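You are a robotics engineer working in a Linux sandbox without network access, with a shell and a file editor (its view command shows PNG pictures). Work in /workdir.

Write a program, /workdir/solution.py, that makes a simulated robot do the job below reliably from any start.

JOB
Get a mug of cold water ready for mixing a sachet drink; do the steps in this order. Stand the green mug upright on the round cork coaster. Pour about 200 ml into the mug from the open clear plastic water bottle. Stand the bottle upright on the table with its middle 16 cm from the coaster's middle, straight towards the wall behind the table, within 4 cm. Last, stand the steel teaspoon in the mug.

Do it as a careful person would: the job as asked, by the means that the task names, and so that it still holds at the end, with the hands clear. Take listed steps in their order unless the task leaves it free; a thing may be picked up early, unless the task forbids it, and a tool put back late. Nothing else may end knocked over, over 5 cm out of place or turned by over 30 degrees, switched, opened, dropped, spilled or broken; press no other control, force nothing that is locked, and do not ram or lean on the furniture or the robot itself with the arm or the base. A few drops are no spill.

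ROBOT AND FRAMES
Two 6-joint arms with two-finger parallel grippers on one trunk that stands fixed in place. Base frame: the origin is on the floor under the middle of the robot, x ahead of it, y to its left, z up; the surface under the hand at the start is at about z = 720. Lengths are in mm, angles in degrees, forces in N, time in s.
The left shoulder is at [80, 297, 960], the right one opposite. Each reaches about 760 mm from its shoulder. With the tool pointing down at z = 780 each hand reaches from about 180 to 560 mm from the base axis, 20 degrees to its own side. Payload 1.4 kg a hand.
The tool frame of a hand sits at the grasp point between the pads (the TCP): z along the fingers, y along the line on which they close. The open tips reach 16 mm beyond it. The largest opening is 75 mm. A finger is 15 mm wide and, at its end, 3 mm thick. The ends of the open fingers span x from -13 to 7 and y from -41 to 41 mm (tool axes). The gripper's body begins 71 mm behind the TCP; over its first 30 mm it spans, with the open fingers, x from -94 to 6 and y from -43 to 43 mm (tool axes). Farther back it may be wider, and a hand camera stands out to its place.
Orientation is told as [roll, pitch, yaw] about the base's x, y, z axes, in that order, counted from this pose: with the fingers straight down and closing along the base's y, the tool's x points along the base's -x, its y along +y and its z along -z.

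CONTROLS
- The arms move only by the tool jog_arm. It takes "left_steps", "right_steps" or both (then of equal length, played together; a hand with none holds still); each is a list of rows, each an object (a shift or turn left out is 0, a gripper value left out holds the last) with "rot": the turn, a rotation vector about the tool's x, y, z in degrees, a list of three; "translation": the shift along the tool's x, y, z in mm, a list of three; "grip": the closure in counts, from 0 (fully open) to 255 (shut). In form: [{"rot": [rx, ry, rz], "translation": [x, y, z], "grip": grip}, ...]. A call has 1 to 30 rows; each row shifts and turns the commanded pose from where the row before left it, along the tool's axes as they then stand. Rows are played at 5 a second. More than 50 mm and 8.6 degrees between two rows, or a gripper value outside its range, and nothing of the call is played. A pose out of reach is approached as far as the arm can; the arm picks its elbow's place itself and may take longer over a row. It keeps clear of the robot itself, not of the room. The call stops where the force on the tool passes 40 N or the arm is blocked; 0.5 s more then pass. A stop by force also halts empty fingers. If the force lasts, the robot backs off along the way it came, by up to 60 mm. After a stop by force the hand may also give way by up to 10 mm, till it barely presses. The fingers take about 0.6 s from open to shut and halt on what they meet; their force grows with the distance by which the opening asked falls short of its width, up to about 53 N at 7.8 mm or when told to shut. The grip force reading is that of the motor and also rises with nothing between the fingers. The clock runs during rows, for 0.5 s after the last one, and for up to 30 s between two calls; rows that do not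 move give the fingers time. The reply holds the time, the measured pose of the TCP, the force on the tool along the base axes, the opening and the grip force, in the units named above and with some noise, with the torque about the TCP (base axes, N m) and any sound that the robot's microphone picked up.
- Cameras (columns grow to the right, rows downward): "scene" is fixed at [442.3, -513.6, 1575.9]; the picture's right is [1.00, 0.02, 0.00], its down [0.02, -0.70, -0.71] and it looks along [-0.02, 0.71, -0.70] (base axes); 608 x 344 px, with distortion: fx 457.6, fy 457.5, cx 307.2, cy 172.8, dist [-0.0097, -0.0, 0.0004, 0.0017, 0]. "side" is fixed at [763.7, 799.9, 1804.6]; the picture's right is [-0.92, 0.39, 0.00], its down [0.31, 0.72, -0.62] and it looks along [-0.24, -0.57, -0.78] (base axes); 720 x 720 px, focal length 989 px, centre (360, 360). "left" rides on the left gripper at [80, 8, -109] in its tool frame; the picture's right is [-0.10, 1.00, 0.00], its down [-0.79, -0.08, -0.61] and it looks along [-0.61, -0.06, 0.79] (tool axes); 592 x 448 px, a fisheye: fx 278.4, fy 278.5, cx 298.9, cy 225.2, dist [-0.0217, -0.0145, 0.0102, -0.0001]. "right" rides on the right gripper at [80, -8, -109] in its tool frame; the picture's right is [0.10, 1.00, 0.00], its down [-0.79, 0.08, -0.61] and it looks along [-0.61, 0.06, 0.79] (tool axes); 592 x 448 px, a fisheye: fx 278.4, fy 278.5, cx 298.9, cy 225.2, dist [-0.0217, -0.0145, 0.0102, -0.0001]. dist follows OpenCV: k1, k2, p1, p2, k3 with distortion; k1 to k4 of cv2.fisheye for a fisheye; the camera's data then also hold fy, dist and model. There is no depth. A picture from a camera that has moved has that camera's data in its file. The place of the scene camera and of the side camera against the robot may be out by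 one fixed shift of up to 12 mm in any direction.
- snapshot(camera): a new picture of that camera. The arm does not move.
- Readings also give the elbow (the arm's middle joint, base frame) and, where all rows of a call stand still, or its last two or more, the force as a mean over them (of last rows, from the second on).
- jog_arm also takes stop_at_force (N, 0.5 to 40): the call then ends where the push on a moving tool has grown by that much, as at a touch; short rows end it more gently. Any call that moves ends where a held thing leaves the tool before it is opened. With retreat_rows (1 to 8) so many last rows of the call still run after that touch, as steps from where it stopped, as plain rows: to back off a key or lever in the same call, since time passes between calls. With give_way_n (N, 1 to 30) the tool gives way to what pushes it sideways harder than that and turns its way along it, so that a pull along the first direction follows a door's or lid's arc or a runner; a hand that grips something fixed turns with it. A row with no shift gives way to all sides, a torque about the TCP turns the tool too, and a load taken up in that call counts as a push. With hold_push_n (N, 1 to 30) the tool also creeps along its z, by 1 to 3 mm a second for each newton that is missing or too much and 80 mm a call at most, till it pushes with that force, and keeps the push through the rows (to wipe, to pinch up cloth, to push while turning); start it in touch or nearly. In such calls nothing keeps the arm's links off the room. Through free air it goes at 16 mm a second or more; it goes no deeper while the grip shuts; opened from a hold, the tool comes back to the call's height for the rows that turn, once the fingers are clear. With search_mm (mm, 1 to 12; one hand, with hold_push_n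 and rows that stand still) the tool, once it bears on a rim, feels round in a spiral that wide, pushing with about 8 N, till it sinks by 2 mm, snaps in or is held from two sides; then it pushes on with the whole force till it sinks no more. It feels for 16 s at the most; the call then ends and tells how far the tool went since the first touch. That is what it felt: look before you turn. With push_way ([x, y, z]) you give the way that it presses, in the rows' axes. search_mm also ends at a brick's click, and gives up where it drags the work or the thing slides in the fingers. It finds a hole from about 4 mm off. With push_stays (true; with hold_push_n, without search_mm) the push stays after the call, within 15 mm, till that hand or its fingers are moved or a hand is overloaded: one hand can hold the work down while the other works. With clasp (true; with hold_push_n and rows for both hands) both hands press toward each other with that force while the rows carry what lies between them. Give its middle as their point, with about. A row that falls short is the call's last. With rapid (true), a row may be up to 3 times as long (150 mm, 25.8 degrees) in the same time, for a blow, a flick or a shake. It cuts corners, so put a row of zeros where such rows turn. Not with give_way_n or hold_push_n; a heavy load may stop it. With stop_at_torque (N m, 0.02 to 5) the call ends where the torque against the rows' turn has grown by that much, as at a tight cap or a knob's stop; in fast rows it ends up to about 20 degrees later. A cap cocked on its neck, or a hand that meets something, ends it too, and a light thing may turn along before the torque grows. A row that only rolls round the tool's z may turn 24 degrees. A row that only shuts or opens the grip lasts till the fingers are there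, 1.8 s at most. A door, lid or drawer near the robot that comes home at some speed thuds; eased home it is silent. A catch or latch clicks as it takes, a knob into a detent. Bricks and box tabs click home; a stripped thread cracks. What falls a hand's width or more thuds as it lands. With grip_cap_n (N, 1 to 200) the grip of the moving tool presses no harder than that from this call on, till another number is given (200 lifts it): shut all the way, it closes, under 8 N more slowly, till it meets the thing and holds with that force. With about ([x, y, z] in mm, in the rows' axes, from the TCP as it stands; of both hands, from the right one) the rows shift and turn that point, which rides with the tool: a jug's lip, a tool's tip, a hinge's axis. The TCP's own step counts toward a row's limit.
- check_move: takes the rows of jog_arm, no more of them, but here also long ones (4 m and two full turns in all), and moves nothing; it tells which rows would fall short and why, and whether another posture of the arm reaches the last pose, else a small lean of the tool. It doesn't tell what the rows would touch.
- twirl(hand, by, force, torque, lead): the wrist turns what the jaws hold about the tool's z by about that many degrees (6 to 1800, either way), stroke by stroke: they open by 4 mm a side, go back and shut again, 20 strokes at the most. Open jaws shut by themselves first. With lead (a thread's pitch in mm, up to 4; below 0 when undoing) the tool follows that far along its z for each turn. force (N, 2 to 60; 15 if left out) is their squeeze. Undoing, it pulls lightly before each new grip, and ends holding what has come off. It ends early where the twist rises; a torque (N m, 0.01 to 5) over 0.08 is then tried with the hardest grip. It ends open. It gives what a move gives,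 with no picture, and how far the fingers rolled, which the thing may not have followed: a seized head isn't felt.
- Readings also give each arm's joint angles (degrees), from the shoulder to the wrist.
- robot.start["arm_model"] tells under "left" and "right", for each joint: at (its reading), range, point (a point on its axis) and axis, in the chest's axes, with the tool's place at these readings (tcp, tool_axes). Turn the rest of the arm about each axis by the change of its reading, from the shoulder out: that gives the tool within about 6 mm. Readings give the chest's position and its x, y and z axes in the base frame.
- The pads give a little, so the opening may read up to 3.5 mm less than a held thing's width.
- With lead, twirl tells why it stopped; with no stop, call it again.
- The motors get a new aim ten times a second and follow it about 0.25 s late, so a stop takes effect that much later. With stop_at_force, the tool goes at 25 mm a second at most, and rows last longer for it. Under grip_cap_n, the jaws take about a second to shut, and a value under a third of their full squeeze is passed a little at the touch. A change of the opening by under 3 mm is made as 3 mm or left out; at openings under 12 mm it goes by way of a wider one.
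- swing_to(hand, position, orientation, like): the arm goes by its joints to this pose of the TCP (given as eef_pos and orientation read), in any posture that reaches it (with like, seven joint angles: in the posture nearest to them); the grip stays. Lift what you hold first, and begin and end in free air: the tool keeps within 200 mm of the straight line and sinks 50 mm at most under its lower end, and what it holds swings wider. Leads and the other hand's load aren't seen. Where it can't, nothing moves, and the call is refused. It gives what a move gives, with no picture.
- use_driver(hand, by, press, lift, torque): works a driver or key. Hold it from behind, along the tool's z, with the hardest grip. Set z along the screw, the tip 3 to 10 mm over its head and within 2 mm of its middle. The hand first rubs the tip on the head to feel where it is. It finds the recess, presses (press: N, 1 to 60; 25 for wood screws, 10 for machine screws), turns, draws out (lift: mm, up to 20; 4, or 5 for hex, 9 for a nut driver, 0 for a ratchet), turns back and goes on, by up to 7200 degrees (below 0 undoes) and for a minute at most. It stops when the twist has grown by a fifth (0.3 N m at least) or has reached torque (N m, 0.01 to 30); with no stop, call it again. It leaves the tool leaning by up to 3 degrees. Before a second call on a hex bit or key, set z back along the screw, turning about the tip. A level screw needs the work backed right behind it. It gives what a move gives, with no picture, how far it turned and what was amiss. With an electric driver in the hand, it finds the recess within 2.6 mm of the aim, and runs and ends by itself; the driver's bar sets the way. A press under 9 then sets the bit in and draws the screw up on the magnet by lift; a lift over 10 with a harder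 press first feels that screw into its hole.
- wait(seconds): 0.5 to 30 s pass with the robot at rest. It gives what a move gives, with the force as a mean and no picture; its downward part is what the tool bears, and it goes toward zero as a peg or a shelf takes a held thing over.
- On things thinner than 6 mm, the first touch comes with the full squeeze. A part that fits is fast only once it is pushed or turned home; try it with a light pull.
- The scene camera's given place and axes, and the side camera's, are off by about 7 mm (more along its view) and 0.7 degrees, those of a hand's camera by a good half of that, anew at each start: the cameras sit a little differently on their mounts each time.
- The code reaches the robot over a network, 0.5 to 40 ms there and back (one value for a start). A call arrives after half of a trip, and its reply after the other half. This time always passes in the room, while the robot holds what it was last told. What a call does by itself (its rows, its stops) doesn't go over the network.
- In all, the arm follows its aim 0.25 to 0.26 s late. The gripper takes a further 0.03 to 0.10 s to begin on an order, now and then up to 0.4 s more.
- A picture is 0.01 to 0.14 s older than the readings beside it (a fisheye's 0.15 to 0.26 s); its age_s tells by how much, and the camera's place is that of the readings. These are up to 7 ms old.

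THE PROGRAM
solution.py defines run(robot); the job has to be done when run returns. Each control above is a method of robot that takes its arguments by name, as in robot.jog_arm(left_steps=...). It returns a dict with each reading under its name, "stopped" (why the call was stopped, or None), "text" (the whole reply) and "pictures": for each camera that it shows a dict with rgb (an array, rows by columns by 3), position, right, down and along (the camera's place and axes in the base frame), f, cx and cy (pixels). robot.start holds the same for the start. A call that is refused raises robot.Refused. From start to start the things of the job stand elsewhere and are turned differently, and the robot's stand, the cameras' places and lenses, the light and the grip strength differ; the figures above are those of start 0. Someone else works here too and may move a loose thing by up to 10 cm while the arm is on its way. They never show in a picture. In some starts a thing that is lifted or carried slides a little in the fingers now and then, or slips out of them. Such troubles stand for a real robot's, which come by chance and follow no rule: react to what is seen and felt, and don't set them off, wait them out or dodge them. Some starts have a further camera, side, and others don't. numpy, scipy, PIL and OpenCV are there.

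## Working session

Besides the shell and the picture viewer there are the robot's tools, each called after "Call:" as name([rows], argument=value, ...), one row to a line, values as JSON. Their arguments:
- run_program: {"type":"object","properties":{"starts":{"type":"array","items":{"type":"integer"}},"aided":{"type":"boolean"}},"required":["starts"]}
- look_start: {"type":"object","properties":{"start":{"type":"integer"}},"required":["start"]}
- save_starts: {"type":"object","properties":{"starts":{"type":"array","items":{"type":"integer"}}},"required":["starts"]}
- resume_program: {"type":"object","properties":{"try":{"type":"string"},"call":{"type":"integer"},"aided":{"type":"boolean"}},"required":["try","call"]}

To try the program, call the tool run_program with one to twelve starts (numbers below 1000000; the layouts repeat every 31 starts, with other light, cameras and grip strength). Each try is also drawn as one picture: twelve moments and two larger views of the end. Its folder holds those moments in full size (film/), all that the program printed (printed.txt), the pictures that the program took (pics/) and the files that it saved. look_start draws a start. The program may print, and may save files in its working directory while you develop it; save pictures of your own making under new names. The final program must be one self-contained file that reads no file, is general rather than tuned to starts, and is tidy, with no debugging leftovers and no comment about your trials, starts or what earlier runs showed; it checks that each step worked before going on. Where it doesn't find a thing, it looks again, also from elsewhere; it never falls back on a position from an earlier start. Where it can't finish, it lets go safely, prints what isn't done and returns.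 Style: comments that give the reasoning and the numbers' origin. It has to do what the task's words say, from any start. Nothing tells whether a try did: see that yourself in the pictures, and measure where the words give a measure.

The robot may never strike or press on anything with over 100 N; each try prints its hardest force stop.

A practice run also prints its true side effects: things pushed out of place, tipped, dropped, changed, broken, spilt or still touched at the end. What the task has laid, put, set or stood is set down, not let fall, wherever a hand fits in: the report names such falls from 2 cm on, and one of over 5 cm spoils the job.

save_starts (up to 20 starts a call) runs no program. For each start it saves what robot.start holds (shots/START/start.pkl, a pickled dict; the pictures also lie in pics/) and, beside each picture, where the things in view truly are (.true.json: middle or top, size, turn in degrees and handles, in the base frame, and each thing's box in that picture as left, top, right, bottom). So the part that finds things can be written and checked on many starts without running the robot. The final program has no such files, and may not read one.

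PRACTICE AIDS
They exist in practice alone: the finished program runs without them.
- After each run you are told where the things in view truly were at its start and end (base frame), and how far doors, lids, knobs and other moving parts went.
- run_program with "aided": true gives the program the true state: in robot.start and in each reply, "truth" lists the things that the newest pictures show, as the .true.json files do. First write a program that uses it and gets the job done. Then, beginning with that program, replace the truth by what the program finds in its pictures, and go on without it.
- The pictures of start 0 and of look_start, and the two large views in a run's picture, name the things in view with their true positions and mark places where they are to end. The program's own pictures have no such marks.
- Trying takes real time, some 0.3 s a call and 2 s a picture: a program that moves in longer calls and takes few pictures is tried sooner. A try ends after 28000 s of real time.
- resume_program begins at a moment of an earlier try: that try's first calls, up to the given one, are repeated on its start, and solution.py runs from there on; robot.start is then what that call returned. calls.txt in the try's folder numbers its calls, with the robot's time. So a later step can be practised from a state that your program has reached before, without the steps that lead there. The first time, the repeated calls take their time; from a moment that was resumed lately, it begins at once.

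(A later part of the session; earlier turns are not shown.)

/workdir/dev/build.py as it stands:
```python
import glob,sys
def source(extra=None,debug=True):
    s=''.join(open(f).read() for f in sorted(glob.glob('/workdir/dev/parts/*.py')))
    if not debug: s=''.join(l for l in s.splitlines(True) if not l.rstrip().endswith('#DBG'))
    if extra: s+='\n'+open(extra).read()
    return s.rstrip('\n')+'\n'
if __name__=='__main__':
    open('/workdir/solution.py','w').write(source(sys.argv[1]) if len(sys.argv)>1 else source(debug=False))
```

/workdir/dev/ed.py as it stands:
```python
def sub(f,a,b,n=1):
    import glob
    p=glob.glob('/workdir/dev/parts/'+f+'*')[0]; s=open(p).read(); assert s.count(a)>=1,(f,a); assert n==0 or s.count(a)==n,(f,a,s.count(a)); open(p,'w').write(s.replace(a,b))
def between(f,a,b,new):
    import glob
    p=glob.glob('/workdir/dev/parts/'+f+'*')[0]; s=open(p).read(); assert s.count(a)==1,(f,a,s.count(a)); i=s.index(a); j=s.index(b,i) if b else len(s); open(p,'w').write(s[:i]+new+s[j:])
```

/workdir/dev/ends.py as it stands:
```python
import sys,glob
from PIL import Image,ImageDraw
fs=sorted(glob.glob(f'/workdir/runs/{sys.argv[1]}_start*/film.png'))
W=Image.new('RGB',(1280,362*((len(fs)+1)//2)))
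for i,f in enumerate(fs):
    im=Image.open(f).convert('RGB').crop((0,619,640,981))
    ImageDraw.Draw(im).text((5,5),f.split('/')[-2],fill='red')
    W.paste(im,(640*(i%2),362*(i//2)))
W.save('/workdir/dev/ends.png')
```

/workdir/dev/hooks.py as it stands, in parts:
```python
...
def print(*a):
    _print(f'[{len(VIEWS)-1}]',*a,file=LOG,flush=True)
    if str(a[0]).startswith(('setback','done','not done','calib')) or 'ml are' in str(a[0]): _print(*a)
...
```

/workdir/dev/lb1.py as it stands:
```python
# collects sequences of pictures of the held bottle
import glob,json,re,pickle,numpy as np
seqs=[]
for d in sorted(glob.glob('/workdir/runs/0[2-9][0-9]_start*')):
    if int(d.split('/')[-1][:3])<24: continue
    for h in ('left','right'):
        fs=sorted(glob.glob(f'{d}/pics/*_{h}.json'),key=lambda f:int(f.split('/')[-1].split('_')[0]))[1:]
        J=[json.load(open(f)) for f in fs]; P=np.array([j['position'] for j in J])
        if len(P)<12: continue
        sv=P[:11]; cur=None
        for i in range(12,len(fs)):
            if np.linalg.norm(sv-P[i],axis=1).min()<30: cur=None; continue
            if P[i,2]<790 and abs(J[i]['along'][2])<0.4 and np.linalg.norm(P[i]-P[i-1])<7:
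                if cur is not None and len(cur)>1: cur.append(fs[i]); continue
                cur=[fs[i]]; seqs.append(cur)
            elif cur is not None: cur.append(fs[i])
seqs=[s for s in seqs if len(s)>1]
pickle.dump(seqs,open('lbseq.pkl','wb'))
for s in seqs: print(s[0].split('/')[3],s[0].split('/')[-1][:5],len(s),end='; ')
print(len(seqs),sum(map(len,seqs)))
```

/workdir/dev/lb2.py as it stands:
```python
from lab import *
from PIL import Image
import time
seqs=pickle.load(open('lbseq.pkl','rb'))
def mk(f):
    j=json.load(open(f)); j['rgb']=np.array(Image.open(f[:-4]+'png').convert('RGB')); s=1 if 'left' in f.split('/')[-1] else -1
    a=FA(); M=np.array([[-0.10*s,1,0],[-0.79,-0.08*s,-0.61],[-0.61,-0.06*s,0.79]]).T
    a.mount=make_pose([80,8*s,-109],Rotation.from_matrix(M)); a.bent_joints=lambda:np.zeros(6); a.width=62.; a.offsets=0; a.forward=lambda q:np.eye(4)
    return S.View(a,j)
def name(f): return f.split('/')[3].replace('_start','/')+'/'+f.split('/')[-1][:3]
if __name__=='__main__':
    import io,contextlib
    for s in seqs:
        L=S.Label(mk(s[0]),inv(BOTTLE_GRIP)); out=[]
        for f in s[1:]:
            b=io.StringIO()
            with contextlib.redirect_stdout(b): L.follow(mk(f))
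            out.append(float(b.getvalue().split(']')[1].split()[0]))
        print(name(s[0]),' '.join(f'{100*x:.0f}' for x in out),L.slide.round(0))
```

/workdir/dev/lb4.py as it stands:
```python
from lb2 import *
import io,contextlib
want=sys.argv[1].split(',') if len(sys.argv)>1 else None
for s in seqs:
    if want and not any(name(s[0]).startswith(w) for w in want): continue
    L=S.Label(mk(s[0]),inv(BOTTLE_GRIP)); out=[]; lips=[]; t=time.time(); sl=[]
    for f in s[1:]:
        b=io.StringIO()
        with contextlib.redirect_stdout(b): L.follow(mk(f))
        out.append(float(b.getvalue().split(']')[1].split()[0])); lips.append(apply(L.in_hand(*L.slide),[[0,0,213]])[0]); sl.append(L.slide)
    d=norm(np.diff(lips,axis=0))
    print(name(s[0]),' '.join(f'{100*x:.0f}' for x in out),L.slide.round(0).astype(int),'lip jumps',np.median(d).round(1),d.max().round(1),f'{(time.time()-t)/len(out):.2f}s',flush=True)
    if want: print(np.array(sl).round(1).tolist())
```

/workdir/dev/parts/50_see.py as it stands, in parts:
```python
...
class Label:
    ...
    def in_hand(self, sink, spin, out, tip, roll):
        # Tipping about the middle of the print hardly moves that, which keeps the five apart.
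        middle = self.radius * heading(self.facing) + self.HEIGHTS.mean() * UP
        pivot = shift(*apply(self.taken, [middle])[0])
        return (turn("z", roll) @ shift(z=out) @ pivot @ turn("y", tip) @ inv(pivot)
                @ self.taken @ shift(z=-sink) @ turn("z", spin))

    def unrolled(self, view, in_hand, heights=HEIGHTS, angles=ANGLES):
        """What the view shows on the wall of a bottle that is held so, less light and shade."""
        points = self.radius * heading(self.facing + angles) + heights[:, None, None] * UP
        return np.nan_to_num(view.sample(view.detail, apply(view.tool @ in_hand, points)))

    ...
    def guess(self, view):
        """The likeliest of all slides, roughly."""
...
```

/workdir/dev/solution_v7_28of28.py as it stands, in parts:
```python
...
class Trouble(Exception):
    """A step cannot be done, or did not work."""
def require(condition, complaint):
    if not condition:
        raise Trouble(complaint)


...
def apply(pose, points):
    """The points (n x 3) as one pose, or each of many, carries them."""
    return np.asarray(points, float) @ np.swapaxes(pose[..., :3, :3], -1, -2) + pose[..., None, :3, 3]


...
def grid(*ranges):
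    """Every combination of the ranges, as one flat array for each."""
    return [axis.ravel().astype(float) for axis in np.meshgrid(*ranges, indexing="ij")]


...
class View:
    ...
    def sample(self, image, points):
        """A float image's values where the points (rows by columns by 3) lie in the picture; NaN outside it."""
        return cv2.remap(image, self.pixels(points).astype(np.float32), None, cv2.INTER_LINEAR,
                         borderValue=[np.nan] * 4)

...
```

```bash
cd /workdir/dev && python - <<'E'
from ed import *
between('50','    def follow(self, view):','''

# ----------------------------------------------------------------------- the table''','''    def guess(self, view):
        """The likeliest of all slides, roughly."""
        # Sinking (-10 to 72 mm) and spinning only shift the print on the unrolled wall, so one match tries them all.
        heights, angles = np.arange(64 - 72, 115 + 10, 1.2), np.arange(-80, 81, 2.5)
        slides = np.column_stack(grid([0], [0], np.arange(-16, 17, 4), np.arange(-32, 33, 8), np.arange(-12, 13, 6)))
        holds = self.in_hand(*slides.T)
        scores = np.array([self.likeness(self.unrolled(view, hold, heights, angles)) for hold in holds])
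        k, row, column = np.unravel_index(scores.argmax(), scores.shape)
        return slides[k] + [self.HEIGHTS[0] - heights[row], angles[column] - self.ANGLES[0], 0, 0, 0]

    def refine(self, view, slide):
        """The best slide near this one, and its likeness."""
        simplex = slide + np.vstack([np.zeros(5), np.diag([0.6, 1.2, 2, 4, 3])])
        fit = optimize.minimize(lambda slide: -self.likeness(self.unrolled(view, self.in_hand(*slide))).item(), slide,
                                method="Nelder-Mead", options={"initial_simplex": simplex, "xatol": 0.1})
        return fit.x, -fit.fun

    def follow(self, view):
        """Finds the slide after which the print looks as it did at first; tells whether there is one."""
        near, fresh = self.refine(view, self.slide), self.refine(view, self.guess(view))
        slide, likeness = fresh if fresh[1] > near[1] + 0.02 else near  # so that it does not jump between like fits
        print("  hold", slide, round(likeness, 2), view.width)  #DBG
        if likeness > 0.55:  # the right fit mostly gives 0.8 or more
            self.slide = slide
        return self.slide is slide
''')
E
OMP_NUM_THREADS=1 timeout 570 python lb4.py > lb4.out 2>&1; awk '{n=0;m=100;for(i=2;$i!~/\[/;i++){if($i<m)m=$i}; printf "%s min %s %s %s; ", $1,m,$(NF-2),$(NF-1)}' lb4.out
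```

```text
024/16/190 min 93 0.4 1.7; 024/24/204 min 84 0.3 1.7; 024/28/194 min 92 0.3 1.5; 024/5/200 min 85 0.2 5.8; 025/37/201 min 89 0.4 19.0; 025/39/195 min 96 0.1 2.0; 025/39/436 min 98 0.2 0.2; 025/39/597 min 98 0.1 0.2; 025/39/761 min 99 0.1 0.1; 025/39/922 min 99 0.1 0.1; 025/39/108 min 98 0.1 0.2; 025/40/202 min 85 0.4 3.1; 025/42/199 min 88 0.4 1.0; 026/45/268 min 78 48.3 56.6; 026/45/444 min 92 0.3 7.6; 026/46/200 min 87 0.3 16.2; 026/46/441 min 88 0.6 0.6; 026/49/196 min 84 0.5 4.5; 026/49/355 min 81 0.5 5.2; 026/50/210 min 89 0.2 3.1; 027/51/190 min 91 0.1 0.7; 027/52/351 min 84 0.1 1.6; 027/53/180 min 90 0.1 1.6; 027/54/195 min 83 0.5 17.0; 028/56/178 min 84 0.3 6.1; 028/57/204 min 92 0.2 0.5; 028/58/197 min 77 0.2 7.9; 028/60/200 min 65 5.1 14.9; 028/60/389 min 90 0.2 11.9; 029/61/185 min 79 0.3 6.6; 029/62/208 min 87 0.6 2.9; 029/63/194 min 87 0.1 1.2; 029/64/234 min 91 0.1 1.6; 030/65/187 min 82 0.5 2.5; 030/66/208 min 75 0.6 1.5; 030/67/201 min 89 0.4 0.9; 030/68/193 min 89 0.4 3.1; 031/69/179 min 87 0.2 0.2; 031/70/193 min 88 0.3 1.5; 031/71/198 min 87 0.4 2.5; 031/72/204 min 84 0.1 1.7; 032/73/211 min 80 0.4 19.2; 032/74/209 min 83 0.7 2.4; 032/75/200 min 92 0.2 1.4; 032/76/202 min 91 0.2 7.1; 033/77/208 min 81 0.5 20.6; 033/78/291 min 86 0.6 3.5; 033/79/200 min 73 0.4 15.4; 033/80/195 min 87 0.3 18.8; 034/81/208 min 88 0.2 2.0; 034/82/192 min 92 0.2 1.1; 034/83/261 min 84 0.4 4.0; 034/84/185 min 90 0.2 2.4; 035/85/351 min 69 0.4 6.8; 035/85/186 min 70 35.6 55.3; 035/86/198 min 71 2.7 2.7; 035/86/288 min 83 0.7 4.0; 035/87/222 min 88 1.1 3.2; 035/87/407 min 81 0.2 16.7; 
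```

```bash
cd /workdir/dev && grep -n -i "label" mock.py hooks.py | head -20; grep -n -B6 -A4 "calibrated on" parts/40_calib.py; sed -n '/^class Label/,/^# ------/p' parts/50_see.py | head -42
```

```text
mock.py:100:    S.Label=lambda *a:types.SimpleNamespace(loose=False)
112-        weights[count:2 * count] *= step >= 6
113-        weights[-14:-6] = 6 / (1 + (error[-14:-6] / max(tolerance, 4)) ** 2)
114-        weights[-6:] = 7 ** -2.0
115-        x -= np.linalg.solve((slopes.T * weights) @ slopes + np.diag(spread ** -2.0),
116-                             slopes.T @ (weights * error) + x / spread ** 2)
117-    left_over = np.median(abs(errors(x)[:count]))
118:    print(f"calibrated on {count} matches, {left_over:.2f} px left over")
119-    if left_over > 1.0:
120-        raise Trouble("the survey pictures do not agree with the arms' model")
121-    for k, (arm, own) in enumerate(zip(arms, x.reshape(2, -1))):
122-        arm.offsets, arm.mount, arm.base = parts(k, own)
class Label:
    """The print on the held bottle, which shows how that has slid since the fingers closed on it.

    A slide is (sink, spin, out, tip, roll): the bottle sinks along its own axis and spins about
    it, shifts towards the fingertips, tips between the pads, and rolls about the fingers.
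    """

    HEIGHTS, ANGLES = np.arange(64, 115, 1.2), np.arange(-50, 51, 2.5)  # about three pixels apart

    def __init__(self, view, in_hand):
        self.facing = bearing((inv(in_hand) @ view.arm.mount)[:3, 3])
        self.radius = view.width / 2 + 1  # squeezed; the pads give 1 mm each
        self.taken, self.slide = in_hand, np.zeros(5)
        self.first = self.unrolled(view, in_hand)

    @property
    def loose(self):
        """Whether the bottle has slid about as far as it is carried above the table, or towards the pads' ends."""
        return norm(self.slide[[0, 2]]) > 18

    def in_hand(self, sink, spin, out, tip, roll):
        # Tipping about the middle of the print hardly moves that, which keeps the five apart.
        middle = self.radius * heading(self.facing) + self.HEIGHTS.mean() * UP
        pivot = shift(*apply(self.taken, [middle])[0])
        return (turn("z", roll) @ shift(z=out) @ pivot @ turn("y", tip) @ inv(pivot)
                @ self.taken @ shift(z=-sink) @ turn("z", spin))

    def unrolled(self, view, in_hand, heights=HEIGHTS, angles=ANGLES):
        """What the view shows on the wall of a bottle that is held so, less light and shade."""
        points = self.radius * heading(self.facing + angles) + heights[:, None, None] * UP
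        return np.nan_to_num(view.sample(view.detail, apply(view.tool @ in_hand, points)))

    def likeness(self, wall):
        """How like the first print an unrolled wall is, for each place where that fits on it."""
        return cv2.matchTemplate(wall, self.first, cv2.TM_CCORR_NORMED)

    def guess(self, view):
        """The likeliest of all slides, roughly."""
        # Sinking (-10 to 72 mm) and spinning only shift the print on the unrolled wall, so one match tries them all.
        heights, angles = np.arange(64 - 72, 115 + 10, 1.2), np.arange(-80, 81, 2.5)
        slides = np.column_stack(grid([0], [0], np.arange(-16, 17, 4), np.arange(-32, 33, 8), np.arange(-12, 13, 6)))
        holds = self.in_hand(*slides.T)
```

```bash
cd /workdir/dev && python - <<'E'
from ed import *
sub('50','''        return np.nan_to_num(view.sample(view.detail, apply(view.tool @ in_hand, points)))
''','''        wall = view.sample(view.detail, apply(view.tool @ in_hand, points))
        return np.nan_to_num(wall, nan=0.001)  # what is hidden is blank, but not 0, as the match divides by it
''')
sub('50','''np.arange(-50, 51, 2.5)  # about three pixels apart''','''np.arange(-50, 51, 2.5)  # the label's front, every 3 or 4 pixels''')
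sub('40','''    print(f"calibrated on {count} matches, {left_over:.2f} px left over")
    if left_over > 1.0:
        raise Trouble("the survey pictures do not agree with the arms' model")
''','''    print(f"calibrated on {count} matches, {left_over:.2f} px left over")  #DBG
    require(left_over < 1.0, "the survey pictures do not agree with the arms' model")  # a good fit leaves 0.3 pixels
''')
E
python lb4.py 026/45/268,035/85/186,035/87/222,031/69 | grep lip; python build.py; cd ..; md5sum solution.py; wc -l solution.py; awk 'length>120' solution.py; grep -c DBG solution.py; grep -n "print(" solution.py; diff dev/solution_v7_28of28.py solution.py | grep -c '^[<>]'; cp -r dev/parts dev/parts_v8
```

```text
026/45/268 98 78 86 79 [ 35 -10  -8   2   0] lip jumps 48.3 56.6 0.72s
031/69/179 87 87 [29 -4 -2 -2 -1] lip jumps 0.4 0.4 0.73s
035/85/186 98 79 79 70 [ 56   8 -13  -8  10] lip jumps 35.7 55.3 0.79s
035/87/222 96 89 88 90 [ 3 -4 -1  1  1] lip jumps 1.1 3.3 0.73s
728cc88ac0f03d79eb82448c2451a1dd  solution.py
1665 solution.py
0
1563:        print(f"{self.water:.0f} ml are in the mug")
1658:            print(f"done: the mug is {job.off(job.mug, job.mug_goal()):.0f} mm off the coaster's middle, "
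1662:            print(f"setback: {trouble}")
1665:    print("not done:", ", ".join(step.__name__.replace("_", " ") for step in job.undone()) or "the last check")
81
```

Call:
run_program(starts=[89,90,91,92], aided=false)

```text
start 89: the program ran to its end; ended at 791 s after 547 calls; force stops 0; side effects: none; picture: runs/036_start89/film.png
truly, at the start (base frame, mm): mug middle [421.0, 0.0, 767.0], turned -86.0 degrees; coaster top [297.0, 132.0, 726.0], turned -90.0 degrees; water bottle middle [322.0, -65.0, 826.0], turned 88.0 degrees; pale worktable top top [628.0, -290.0, 720.0], turned -90.0 degrees; teaspoon middle [328.0, 286.0, 727.0], turned 132.0 degrees; lid middle [550.0, -200.0, 726.0], turned -90.0 degrees; coaster middle [297.0, 132.0, 723.0], turned -90.0 degrees; kettle base middle [730.0, -430.0, 732.0], turned -90.0 degrees; drink sachet middle [604.0, -599.0, 725.0], turned 82.0 degrees; tear strip middle [645.0, -605.0, 725.0], turned 82.0 degrees; kettle lid middle [830.0, -248.0, 926.0], turned to -0.0 degrees (shut 0.0, open 78.0); kettle switch middle [830.0, -354.0, 937.0], turned to 0.0 degrees (shut 0.0, open 14.0); electric kettle middle [830.0, -283.0, 829.0], turned -90.0 degrees
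truly, at the end (base frame, mm): mug middle [299.0, 115.0, 773.0], turned -76.0 degrees; coaster top [297.0, 132.0, 726.0], turned -90.0 degrees; water bottle middle [455.0, 135.0, 826.0], turned 60.0 degrees; pale worktable top top [628.0, -290.0, 720.0], turned -90.0 degrees; teaspoon middle [300.0, 118.0, 793.0], turned 102.0 degrees
truly, parts that move: kettle lid turns from 0 (shut) to 78 (open) degrees: -0 at the start, -0 to -0 on the way, -0 at the end; kettle switch turns from 0 (shut) to 14 (open) degrees: 0 at the start, 0 to 0 on the way, 0 at the end
setback: no room to pour after a slide
194 ml are in the mug
setback: the spoon has been moved
done: the mug is 3 mm off the coaster's middle, the bottle 5 mm off its place

start 90: the program ran to its end; ended at 786 s after 550 calls; force stops 0; side effects: none; picture: runs/036_start90/film.png
truly, at the start (base frame, mm): mug middle [597.0, 118.0, 767.0], turned 30.0 degrees; coaster top [418.0, 138.0, 726.0], turned -90.0 degrees; water bottle middle [422.0, -37.0, 826.0], turned -70.0 degrees; pale worktable top top [628.0, -340.0, 720.0], turned -90.0 degrees; teaspoon middle [610.0, 306.0, 727.0], turned -132.0 degrees; lid middle [550.0, -250.0, 726.0], turned -90.0 degrees; coaster middle [418.0, 138.0, 723.0], turned -90.0 degrees; kettle base middle [730.0, -480.0, 732.0], turned -90.0 degrees; drink sachet middle [604.0, -649.0, 725.0], turned 82.0 degrees; kettle lid middle [830.0, -298.0, 926.0], turned to -0.0 degrees (shut 0.0, open 78.0); electric kettle middle [830.0, -333.0, 829.0], turned -90.0 degrees; kettle switch middle [830.0, -404.0, 937.0], turned to 0.0 degrees (shut 0.0, open 14.0)
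truly, at the end (base frame, mm): mug middle [437.0, 141.0, 773.0], turned 17.0 degrees; coaster top [418.0, 138.0, 726.0], turned -90.0 degrees; water bottle middle [576.0, 138.0, 826.0], turned -68.0 degrees; pale worktable top top [628.0, -340.0, 720.0], turned -90.0 degrees; teaspoon middle [434.0, 127.0, 794.0], turned 105.0 degrees
truly, parts that move: kettle lid turns from 0 (shut) to 78 (open) degrees: -0 at the start, -0 to -0 on the way, -0 at the end; kettle switch turns from 0 (shut) to 14 (open) degrees: 0 at the start, 0 to 0 on the way, 0 at the end
200 ml are in the mug
setback: the left hand has lost its hold
done: the mug is 3 mm off the coaster's middle, the bottle 2 mm off its place

start 91: the program ran to its end; ended at 697 s after 485 calls; force stops 0; side effects: none; picture: runs/036_start91/film.png
truly, at the start (base frame, mm): mug middle [712.0, -49.0, 767.0], turned 65.0 degrees; coaster top [462.0, -10.0, 726.0], turned -90.0 degrees; water bottle middle [488.0, -122.0, 826.0], turned -47.0 degrees; pale worktable top top [578.0, -340.0, 720.0], turned -90.0 degrees; teaspoon middle [512.0, 180.0, 727.0], turned -89.0 degrees; coaster middle [462.0, -10.0, 723.0], turned -90.0 degrees; lid middle [500.0, -250.0, 726.0], turned -90.0 degrees
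truly, at the end (base frame, mm): mug middle [475.0, 8.0, 773.0], turned 31.0 degrees; coaster top [462.0, -10.0, 726.0], turned -90.0 degrees; water bottle middle [623.0, -5.0, 826.0], turned -52.0 degrees; pale worktable top top [578.0, -340.0, 720.0], turned -90.0 degrees; teaspoon middle [475.0, 12.0, 795.0], turned -153.0 degrees; lid middle [500.0, -250.0, 726.0], turned -90.0 degrees
truly, parts that move: kettle lid turns from 0 (shut) to 78 (open) degrees: -0 at the start, -0 to -0 on the way, -0 at the end; kettle switch turns from 0 (shut) to 14 (open) degrees: 0 at the start, 0 to 0 on the way, 0 at the end
setback: 'place mug' has not worked out
200 ml are in the mug
done: the mug is 9 mm off the coaster's middle, the bottle 2 mm off its place

start 92: the program ran to its end; ended at 932 s after 635 calls; force stops 0; side effects: none; picture: runs/036_start92/film.png
truly, at the start (base frame, mm): mug middle [608.0, 18.0, 767.0], turned -77.0 degrees; coaster top [424.0, 195.0, 726.0], turned -90.0 degrees; water bottle middle [417.0, 8.0, 826.0], turned 143.0 degrees; pale worktable top top [628.0, -290.0, 720.0], turned -90.0 degrees; teaspoon middle [513.0, 368.0, 727.0], turned -28.0 degrees; lid middle [550.0, -200.0, 726.0], turned -90.0 degrees; coaster middle [424.0, 195.0, 723.0], turned -90.0 degrees; kettle base middle [730.0, -430.0, 732.0], turned -90.0 degrees; drink sachet middle [604.0, -599.0, 725.0], turned 82.0 degrees; tear strip middle [645.0, -605.0, 725.0], turned 82.0 degrees; kettle lid middle [830.0, -248.0, 926.0], turned to -0.0 degrees (shut 0.0, open 78.0); kettle switch middle [830.0, -354.0, 937.0], turned to 0.0 degrees (shut 0.0, open 14.0); electric kettle middle [830.0, -283.0, 829.0], turned -90.0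 degrees
truly, at the end (base frame, mm): mug middle [420.0, 181.0, 773.0], turned -68.0 degrees; coaster top [424.0, 195.0, 726.0], turned -90.0 degrees; water bottle middle [576.0, 194.0, 826.0], turned 155.0 degrees; pale worktable top top [628.0, -290.0, 720.0], turned -90.0 degrees; teaspoon middle [414.0, 184.0, 793.0], turned 83.0 degrees; coaster middle [424.0, 195.0, 723.0], turned -90.0 degrees
truly, parts that move: kettle lid turns from 0 (shut) to 78 (open) degrees: -0 at the start, -0 to -0 on the way, -0 at the end; kettle switch turns from 0 (shut) to 14 (open) degrees: 0 at the start, 0 to 0 on the way, 0 at the end
setback: the left hand has lost its hold
194 ml are in the mug
setback: the left arm cannot reach that far
done: the mug is 8 mm off the coaster's middle, the bottle 8 mm off its place
```

```bash
cd /workdir && python dev/ends.py 036; for s in 89 90 92; do echo $s; ls runs/036_start$s/pics/*.png | sed 's/.*\///; s/.png//; s/_left/l/; s/_right/r/' | tail -n +27 | tr '\n' ' '; echo; done
```

```text
89
089l 103l 116r 132r 135r 139r 143l 147l 150l 158r 173r 180r 189r 196r 206r 216l 218r 221l 230r 233l 240r 244l 247r 250l 253r 260l 263l 266r 276l 278r 281l 288r 291l 294r 297l 301r 304l 307r 310l 313r 317l 320r 323l 326r 329l 332r 336l 339r 342l 345r 348l 351r 355l 358r 361l 364r 367l 370l 374r 380r 396l 399l 402l 406r 409r 413r 417l 424l 433r 436r 439r 443l 446l 449l 457l 472l 489r 508l 511l 514l 518r 521r 524r 528l 532l 535l 538l 541l 544l 547l 550l 553l 556l 560l 563r 566r 569r 572r 575r 578r 581r 584r 587r 591r 594r 
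90
089l 096l 110r 124r 127r 131r 135l 139l 142l 148r 164r 172r 181r 187r 191r 196r 201l 204r 207l 212r 216l 220r 223l 226r 230l 233r 236l 239r 243l 246r 249l 252r 256l 259r 262l 265r 268l 272r 275l 278r 281l 284r 288l 291r 294l 297l 301r 309r 321l 324l 327l 332r 335r 338r 346l 360l 375r 378r 381r 385l 388l 392l 400l 413l 444r 447r 450r 454l 457l 460l 465l 475l 492r 511r 514r 518r 522l 525l 528l 532l 535l 538l 541l 545l 548l 551l 554l 557l 560l 563l 566r 569r 572r 576r 579r 582r 585r 588r 591r 594r 597r 
92
088l 100l 120r 123r 127r 131l 135l 138l 143r 146r 149r 153r 156r 159r 163r 166r 169r 173r 176r 179l 182l 186l 189l 192l 195l 199l 202l 205l 209l 212l 221l 233l 245r 259r 262r 265r 270l 273l 276l 282l 293l 300l 305l 310l 321r 323l 326r 332l 335r 341l 344r 347l 350r 353l 356r 360l 363r 366l 369r 372l 375r 378l 382r 385l 388r 391l 394r 397l 400r 403l 407r 410r 413l 418l 429r 432r 435r 439l 442l 446l 455l 464r 468r 471r 475l 478l 481l 485r 488r 492r 495r 498r 501r 504r 507r 510r 513r 516r 520l 523l 526l 529l 532l 535l 538l 541l 544l 547l 551l 555l 567l 580r 600l 603l 606l 611r 614r 617r 621r 624r 627r 630r 633r 636r 639r 643r 646r 649r 652r 655l 658l 661l 664l 667l 670l 673l 676l 680l 683l 686l 
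```

View /workdir/dev/ends.png

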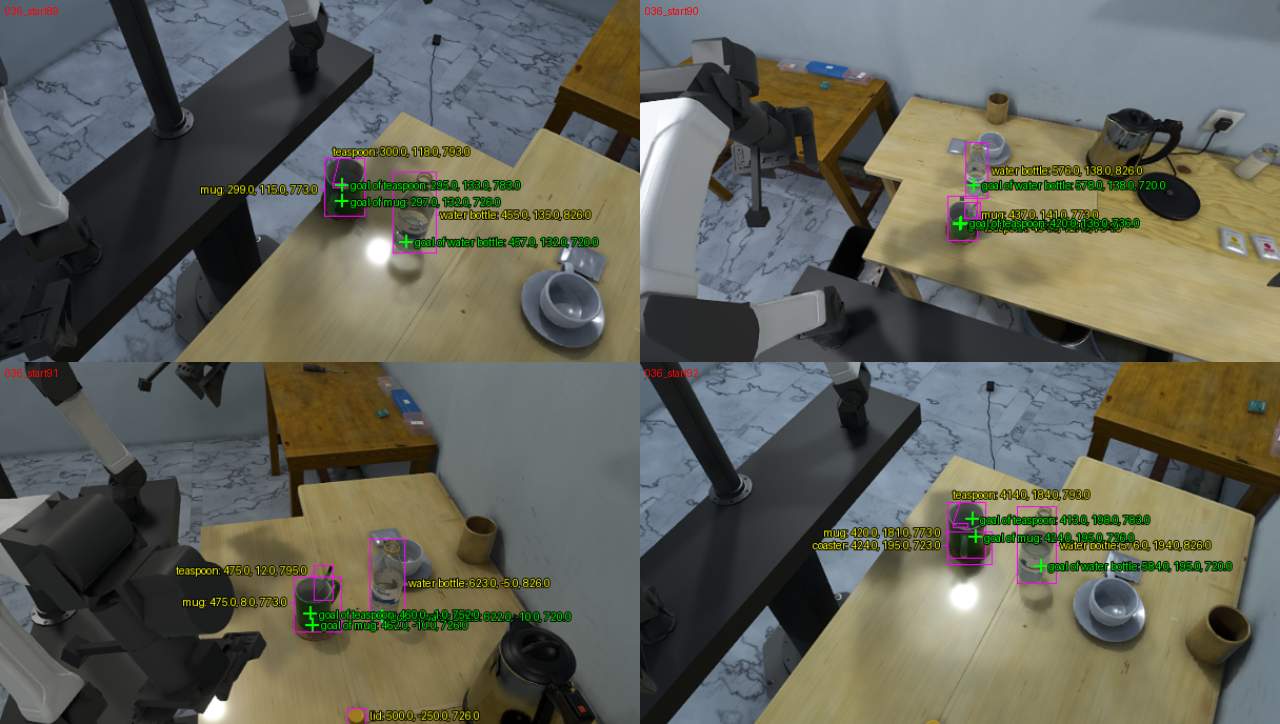

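```bash
cd /workdir && python - <<'E'
import glob
from PIL import Image,ImageDraw
items=[('89',206),('89',218),('89',230),('89',240),('89',278),('90',360),('90',392),('90',413),('92',100),('92',138),('92',455),('92',567)]
W=Image.new('RGB',(1280,3*242))
for i,(s,n) in enumerate(items):
    f=glob.glob(f'runs/036_start{s}/pics/{n}_*.png')[0]
    im=Image.open(f).convert('RGB').resize((320,242),Image.LANCZOS); ImageDraw.Draw(im).text((3,3),f'{s} {n}',fill='red')
    W.paste(im,(320*(i%4),242*(i//4)))
W.save('dev/z.png')
E
cd dev && python lb1.py >/dev/null && python lb4.py 036/89
```

```text
036/89/196 90 69 81 84 85 85 81 86 84 84 83 84 85 85 85 85 84 85 85 84 85 85 86 [ 4  2 -2 -4 -1] lip jumps 0.3 15.1 0.62s
[[0.0, 0.0, 0.0, -0.1, -0.1], [0.2, 0.2, -0.5, 0.2, -0.2], [3.5, 2.6, -0.6, -6.7, 1.1], [3.7, 1.5, -1.0, -4.4, 0.1], [3.7, 1.6, -1.1, -4.5, -0.0], [3.7, 1.6, -1.1, -4.5, -0.0], [3.8, 1.5, -1.1, -4.4, -0.1], [3.8, 1.5, -1.2, -4.4, -0.0], [3.8, 1.7, -1.3, -4.7, -0.3], [3.9, 1.7, -1.4, -4.5, -0.3], [3.9, 1.7, -1.4, -4.6, -0.2], [3.9, 1.8, -1.4, -4.5, -0.3], [3.9, 1.7, -1.4, -4.5, -0.3], [3.9, 1.8, -1.4, -4.7, -0.4], [3.9, 1.9, -1.4, -4.7, -0.4], [3.8, 2.0, -1.4, -4.6, -0.5], [4.0, 1.9, -1.3, -5.2, -0.5], [4.0, 1.9, -1.4, -5.2, -0.5], [4.0, 2.0, -1.4, -5.0, -0.6], [4.0, 2.0, -1.4, -5.0, -0.6], [4.0, 2.0, -1.4, -4.9, -0.6], [4.1, 1.9, -1.5, -4.3, -0.5], [4.1, 2.1, -1.6, -3.9, -0.6]]
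```

View /workdir/dev/z.png

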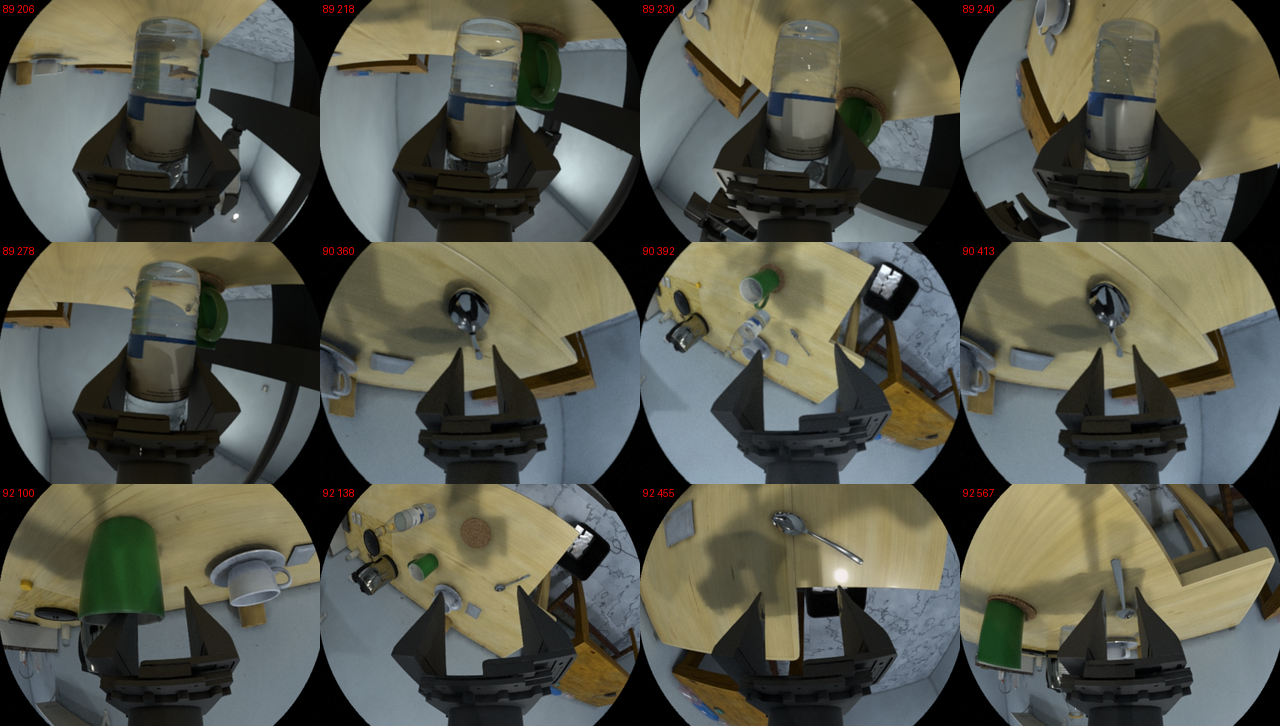

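Call:
run_program(starts=[97,109,116,118], aided=false)

```text
start 97: the program ran to its end; ended at 568 s after 382 calls; force stops 0; side effects: none; picture: runs/037_start97/film.png
truly, at the start (base frame, mm): mug middle [654.0, -228.0, 767.0], turned -11.0 degrees; coaster top [499.0, -59.0, 726.0], turned -90.0 degrees; water bottle middle [495.0, -281.0, 826.0], turned 43.0 degrees; pale worktable top top [627.0, -290.0, 720.0], turned -90.0 degrees; teaspoon middle [352.0, 78.0, 727.0], turned 48.0 degrees; coaster middle [499.0, -59.0, 723.0], turned -90.0 degrees; lid middle [550.0, -200.0, 726.0], turned -90.0 degrees
truly, at the end (base frame, mm): mug middle [508.0, -52.0, 773.0], turned 30.0 degrees; coaster top [499.0, -59.0, 726.0], turned -90.0 degrees; water bottle middle [657.0, -61.0, 826.0], turned 80.0 degrees; pale worktable top top [627.0, -290.0, 720.0], turned -90.0 degrees; teaspoon middle [509.0, -77.0, 797.0], turned 139.0 degrees
truly, parts that move: kettle switch turns from 0 (shut) to 14 (open) degrees: 0 at the start, 0 to 0 on the way, 0 at the end; kettle lid turns from 0 (shut) to 78 (open) degrees: -0 at the start, -0 to -0 on the way, -0 at the end
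194 ml are in the mug
done: the mug is 4 mm off the coaster's middle, the bottle 5 mm off its place

start 109: the program ran to its end; ended at 599 s after 410 calls; force stops 0; side effects: none; picture: runs/037_start109/film.png
truly, at the start (base frame, mm): mug middle [655.0, 29.0, 767.0], turned 138.0 degrees; coaster top [523.0, 69.0, 726.0], turned -90.0 degrees; water bottle middle [492.0, -39.0, 826.0], turned -158.0 degrees; pale worktable top top [627.0, -240.0, 720.0], turned -90.0 degrees; teaspoon middle [521.0, 343.0, 727.0], turned -178.0 degrees; coaster middle [523.0, 69.0, 723.0], turned -90.0 degrees; lid middle [550.0, -150.0, 726.0], turned -90.0 degrees
truly, at the end (base frame, mm): mug middle [509.0, 87.0, 773.0], turned 117.0 degrees; coaster top [523.0, 69.0, 726.0], turned -90.0 degrees; water bottle middle [680.0, 68.0, 826.0], turned -166.0 degrees; pale worktable top top [627.0, -240.0, 720.0], turned -90.0 degrees; teaspoon middle [535.0, 66.0, 795.0], turned 158.0 degrees
truly, parts that move: kettle lid turns from 0 (shut) to 78 (open) degrees: -0 at the start, -0 to -0 on the way, -0 at the end; kettle switch turns from 0 (shut) to 14 (open) degrees: 0 at the start, 0 to 0 on the way, 0 at the end
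198 ml are in the mug
done: the mug is 3 mm off the coaster's middle, the bottle 3 mm off its place

start 116: the program ran to its end; ended at 552 s after 371 calls; force stops 0; side effects: none; picture: runs/037_start116/film.png
truly, at the start (base frame, mm): mug middle [611.0, 16.0, 767.0], turned -157.0 degrees; coaster top [419.0, -71.0, 726.0], turned -90.0 degrees; water bottle middle [432.0, -215.0, 826.0], turned 97.0 degrees; pale worktable top top [627.0, -290.0, 720.0], turned -90.0 degrees; teaspoon middle [397.0, 123.0, 727.0], turned 76.0 degrees; coaster middle [419.0, -71.0, 723.0], turned -90.0 degrees; lid middle [550.0, -200.0, 726.0], turned -90.0 degrees
truly, at the end (base frame, mm): mug middle [402.0, -74.0, 773.0], turned -160.0 degrees; coaster top [419.0, -71.0, 726.0], turned -90.0 degrees; water bottle middle [578.0, -72.0, 826.0], turned 97.0 degrees; pale worktable top top [627.0, -290.0, 720.0], turned -90.0 degrees; teaspoon middle [435.0, -81.0, 797.0], turned 131.0 degrees
truly, parts that move: kettle switch turns from 0 (shut) to 14 (open) degrees: 0 at the start, 0 to 0 on the way, 0 at the end; kettle lid turns from 0 (shut) to 78 (open) degrees: -0 at the start, -0 to -0 on the way, -0 at the end
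198 ml are in the mug
done: the mug is 4 mm off the coaster's middle, the bottle 4 mm off its place

start 118: the program ran to its end; ended at 543 s after 363 calls; force stops 0; side effects: none; picture: runs/037_start118/film.png
truly, at the start (base frame, mm): mug middle [596.0, 289.0, 767.0], turned -70.0 degrees; coaster top [421.0, 275.0, 726.0], turned -90.0 degrees; water bottle middle [443.0, 50.0, 826.0], turned -176.0 degrees; pale worktable top top [628.0, -240.0, 720.0], turned -90.0 degrees; teaspoon middle [394.0, 430.0, 727.0], turned -132.0 degrees; lid middle [550.0, -150.0, 726.0], turned -90.0 degrees; drink sachet middle [604.0, -549.0, 725.0], turned 82.0 degrees; coaster middle [421.0, 275.0, 723.0], turned -90.0 degrees; kettle base middle [730.0, -380.0, 732.0], turned -90.0 degrees; tear strip middle [645.0, -555.0, 725.0], turned 82.0 degrees; drink sachet middle [609.0, -641.0, 725.0], turned 96.0 degrees; kettle switch middle [830.0, -304.0, 937.0], turned to 0.0 degrees (shut 0.0, open 14.0); tear strip middle [650.0, -636.0, 725.0], turned 96.0 degrees; kettle lid middle [830.0, -198.0, 926.0], turned to -0.0 degrees (shut 0.0, open 78.0); electric kettle middle [830.0, -233.0, 829.0], turned -90.0 degrees
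truly, at the end (base frame, mm): mug middle [427.0, 257.0, 773.0], turned -61.0 degrees; water bottle middle [578.0, 274.0, 826.0], turned 175.0 degrees; pale worktable top top [628.0, -240.0, 720.0], turned -90.0 degrees; teaspoon middle [432.0, 287.0, 796.0], turned -144.0 degrees; coaster middle [421.0, 275.0, 723.0], turned -90.0 degrees
truly, parts that move: kettle switch turns from 0 (shut) to 14 (open) degrees: 0 at the start, 0 to 0 on the way, 0 at the end; kettle lid turns from 0 (shut) to 78 (open) degrees: -0 at the start, -0 to -0 on the way, -0 at the end
190 ml are in the mug
done: the mug is 1 mm off the coaster's middle, the bottle 7 mm off its place
```

```bash
cd /workdir && python dev/ends.py 037
```

```text
(no output)
```

View /workdir/dev/ends.png

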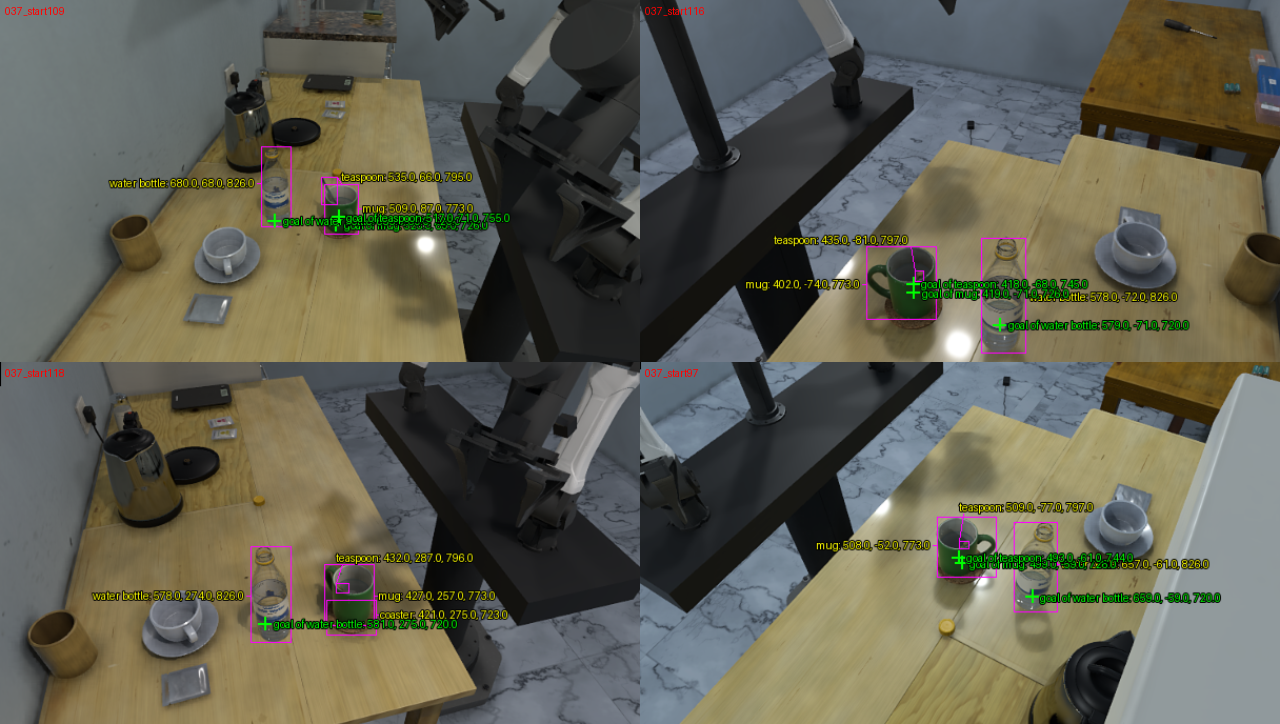

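Call:
run_program(starts=[4021,57313,310457,888001], aided=false)

```text
start 4021: the program ran to its end; ended at 602 s after 406 calls; force stops 0; side effects: none; picture: runs/038_start4021/film.png
truly, at the start (base frame, mm): mug middle [507.0, -77.0, 767.0], turned 30.0 degrees; coaster top [349.0, -7.0, 726.0], turned -90.0 degrees; water bottle middle [350.0, -217.0, 826.0], turned 57.0 degrees; pale worktable top top [627.0, -290.0, 720.0], turned -90.0 degrees; teaspoon middle [501.0, 213.0, 727.0], turned -147.0 degrees; coaster middle [349.0, -7.0, 723.0], turned -90.0 degrees; lid middle [550.0, -200.0, 726.0], turned -90.0 degrees
truly, at the end (base frame, mm): mug middle [363.0, 2.0, 773.0], turned 38.0 degrees; coaster top [349.0, -7.0, 726.0], turned -90.0 degrees; water bottle middle [514.0, -7.0, 826.0], turned 41.0 degrees; pale worktable top top [627.0, -290.0, 720.0], turned -90.0 degrees; teaspoon middle [351.0, -29.0, 796.0], turned 100.0 degrees
truly, parts that move: kettle switch turns from 0 (shut) to 14 (open) degrees: 0 at the start, 0 to 0 on the way, 0 at the end; kettle lid turns from 0 (shut) to 78 (open) degrees: -0 at the start, -0 to -0 on the way, -0 at the end
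setback: the mug has been moved
206 ml are in the mug
done: the mug is 3 mm off the coaster's middle, the bottle 4 mm off its place

start 57313: the program ran to its end; ended at 556 s after 363 calls; force stops 0; side effects: none; picture: runs/038_start57313/film.png
truly, at the start (base frame, mm): mug middle [596.0, 289.0, 767.0], turned -70.0 degrees; coaster top [421.0, 275.0, 726.0], turned -90.0 degrees; water bottle middle [443.0, 50.0, 826.0], turned -176.0 degrees; pale worktable top top [628.0, -240.0, 720.0], turned -90.0 degrees; teaspoon middle [394.0, 430.0, 727.0], turned -132.0 degrees; lid middle [550.0, -150.0, 726.0], turned -90.0 degrees; coaster middle [421.0, 275.0, 723.0], turned -90.0 degrees; drink sachet middle [604.0, -549.0, 725.0], turned 82.0 degrees; kettle base middle [730.0, -380.0, 732.0], turned -90.0 degrees; tear strip middle [645.0, -555.0, 725.0], turned 82.0 degrees; drink sachet middle [609.0, -641.0, 725.0], turned 96.0 degrees; kettle switch middle [830.0, -304.0, 937.0], turned to 0.0 degrees (shut 0.0, open 14.0); kettle lid middle [830.0, -198.0, 926.0], turned to -0.0 degrees (shut 0.0, open 78.0); tear strip middle [650.0, -636.0, 725.0], turned 96.0 degrees; electric kettle middle [830.0, -233.0, 829.0], turned -90.0 degrees
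truly, at the end (base frame, mm): mug middle [430.0, 257.0, 773.0], turned -53.0 degrees; coaster top [422.0, 275.0, 726.0], turned -90.0 degrees; water bottle middle [581.0, 276.0, 826.0], turned -179.0 degrees; pale worktable top top [628.0, -240.0, 720.0], turned -90.0 degrees; teaspoon middle [432.0, 288.0, 796.0], turned -143.0 degrees; coaster middle [422.0, 275.0, 723.0], turned -90.0 degrees
truly, parts that move: kettle switch turns from 0 (shut) to 14 (open) degrees: 0 at the start, 0 to 0 on the way, 0 at the end; kettle lid turns from 0 (shut) to 78 (open) degrees: -0 at the start, -0 to -0 on the way, -0 at the end
192 ml are in the mug
done: the mug is 3 mm off the coaster's middle, the bottle 2 mm off its place

start 310457: the program ran to its end; ended at 670 s after 446 calls; force stops 0; side effects: none; picture: runs/038_start310457/film.png
truly, at the start (base frame, mm): mug middle [611.0, 16.0, 767.0], turned -157.0 degrees; coaster top [419.0, -71.0, 726.0], turned -90.0 degrees; water bottle middle [432.0, -215.0, 826.0], turned 97.0 degrees; pale worktable top top [627.0, -290.0, 720.0], turned -90.0 degrees; teaspoon middle [397.0, 123.0, 727.0], turned 76.0 degrees; coaster middle [419.0, -71.0, 723.0], turned -90.0 degrees; lid middle [550.0, -200.0, 726.0], turned -90.0 degrees
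truly, at the end (base frame, mm): mug middle [404.0, -83.0, 773.0], turned -145.0 degrees; coaster top [420.0, -72.0, 726.0], turned -90.0 degrees; water bottle middle [577.0, -69.0, 826.0], turned 97.0 degrees; pale worktable top top [627.0, -290.0, 720.0], turned -90.0 degrees; teaspoon middle [436.0, -85.0, 796.0], turned 129.0 degrees
truly, parts that move: kettle switch turns from 0 (shut) to 14 (open) degrees: 0 at the start, 0 to 0 on the way, 0 at the end; kettle lid turns from 0 (shut) to 78 (open) degrees: -0 at the start, -0 to -0 on the way, -0 at the end
setback: 'place mug' has not worked out
192 ml are in the mug
done: the mug is 2 mm off the coaster's middle, the bottle 4 mm off its place

start 888001: the program ran to its end; ended at 561 s after 389 calls; force stops 0; side effects: none; picture: runs/038_start888001/film.png
truly, at the start (base frame, mm): mug middle [588.0, -57.0, 767.0], turned -100.0 degrees; coaster top [422.0, -83.0, 726.0], turned -90.0 degrees; water bottle middle [462.0, -308.0, 826.0], turned -109.0 degrees; pale worktable top top [627.0, -340.0, 720.0], turned -90.0 degrees; teaspoon middle [379.0, 28.0, 727.0], turned 176.0 degrees; coaster middle [422.0, -83.0, 723.0], turned -90.0 degrees; lid middle [550.0, -250.0, 726.0], turned -90.0 degrees
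truly, at the end (base frame, mm): mug middle [420.0, -100.0, 773.0], turned -89.0 degrees; coaster top [422.0, -83.0, 726.0], turned -90.0 degrees; water bottle middle [581.0, -84.0, 826.0], turned -103.0 degrees; pale worktable top top [627.0, -340.0, 720.0], turned -90.0 degrees; teaspoon middle [439.0, -92.0, 796.0], turned 139.0 degrees
truly, parts that move: kettle switch turns from 0 (shut) to 14 (open) degrees: 0 at the start, 0 to 0 on the way, 0 at the end; kettle lid turns from 0 (shut) to 78 (open) degrees: -0 at the start, -0 to -0 on the way, -0 at the end
196 ml are in the mug
done: the mug is 1 mm off the coaster's middle, the bottle 1 mm off its place
```

```bash
cd /workdir && python dev/ends.py 038; md5sum solution.py runs/03[678]_*/solution.py | cut -c1-32 | sort | uniq -c; grep -n -i "open(\|pickle\|truth\|DBG\|imwrite\|\.save\|import os\|run [0-9]\|trial" solution.py; python - <<'E'
import numpy as np
# true end places of the twelve tries: coaster, mug middle and turn, bottle
T={89:(297,132,299,115,-76,455,135),90:(418,138,437,141,17,576,138),91:(462,-10,475,8,31,623,-5),92:(424,195,420,181,-68,576,194),
97:(499,-59,508,-52,30,657,-61),109:(523,69,509,87,117,680,68),116:(419,-71,402,-74,-160,578,-72),118:(421,275,427,257,-61,578,274),
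4021:(349,-7,363,2,38,514,-7),57313:(422,275,430,257,-53,581,276),310457:(420,-72,404,-83,-145,577,-69),888001:(422,-83,420,-100,-89,581,-84)}
for s,(cx,cy,mx,my,a,bx,by) in T.items():
    a=np.radians(a); print(s,round(np.hypot(mx-19*np.cos(a)-cx,my-19*np.sin(a)-cy)),round(np.hypot(bx-cx-160,by-cy)),end='; ')
E
```

```text
     13 728cc88ac0f03d79eb82448c2451a1dd
89 3 4; 90 3 2; 91 9 5; 92 12 8; 97 8 3; 109 5 3; 116 4 1; 118 3 3; 4021 3 5; 57313 4 1; 310457 0 4; 888001 3 1; 
```

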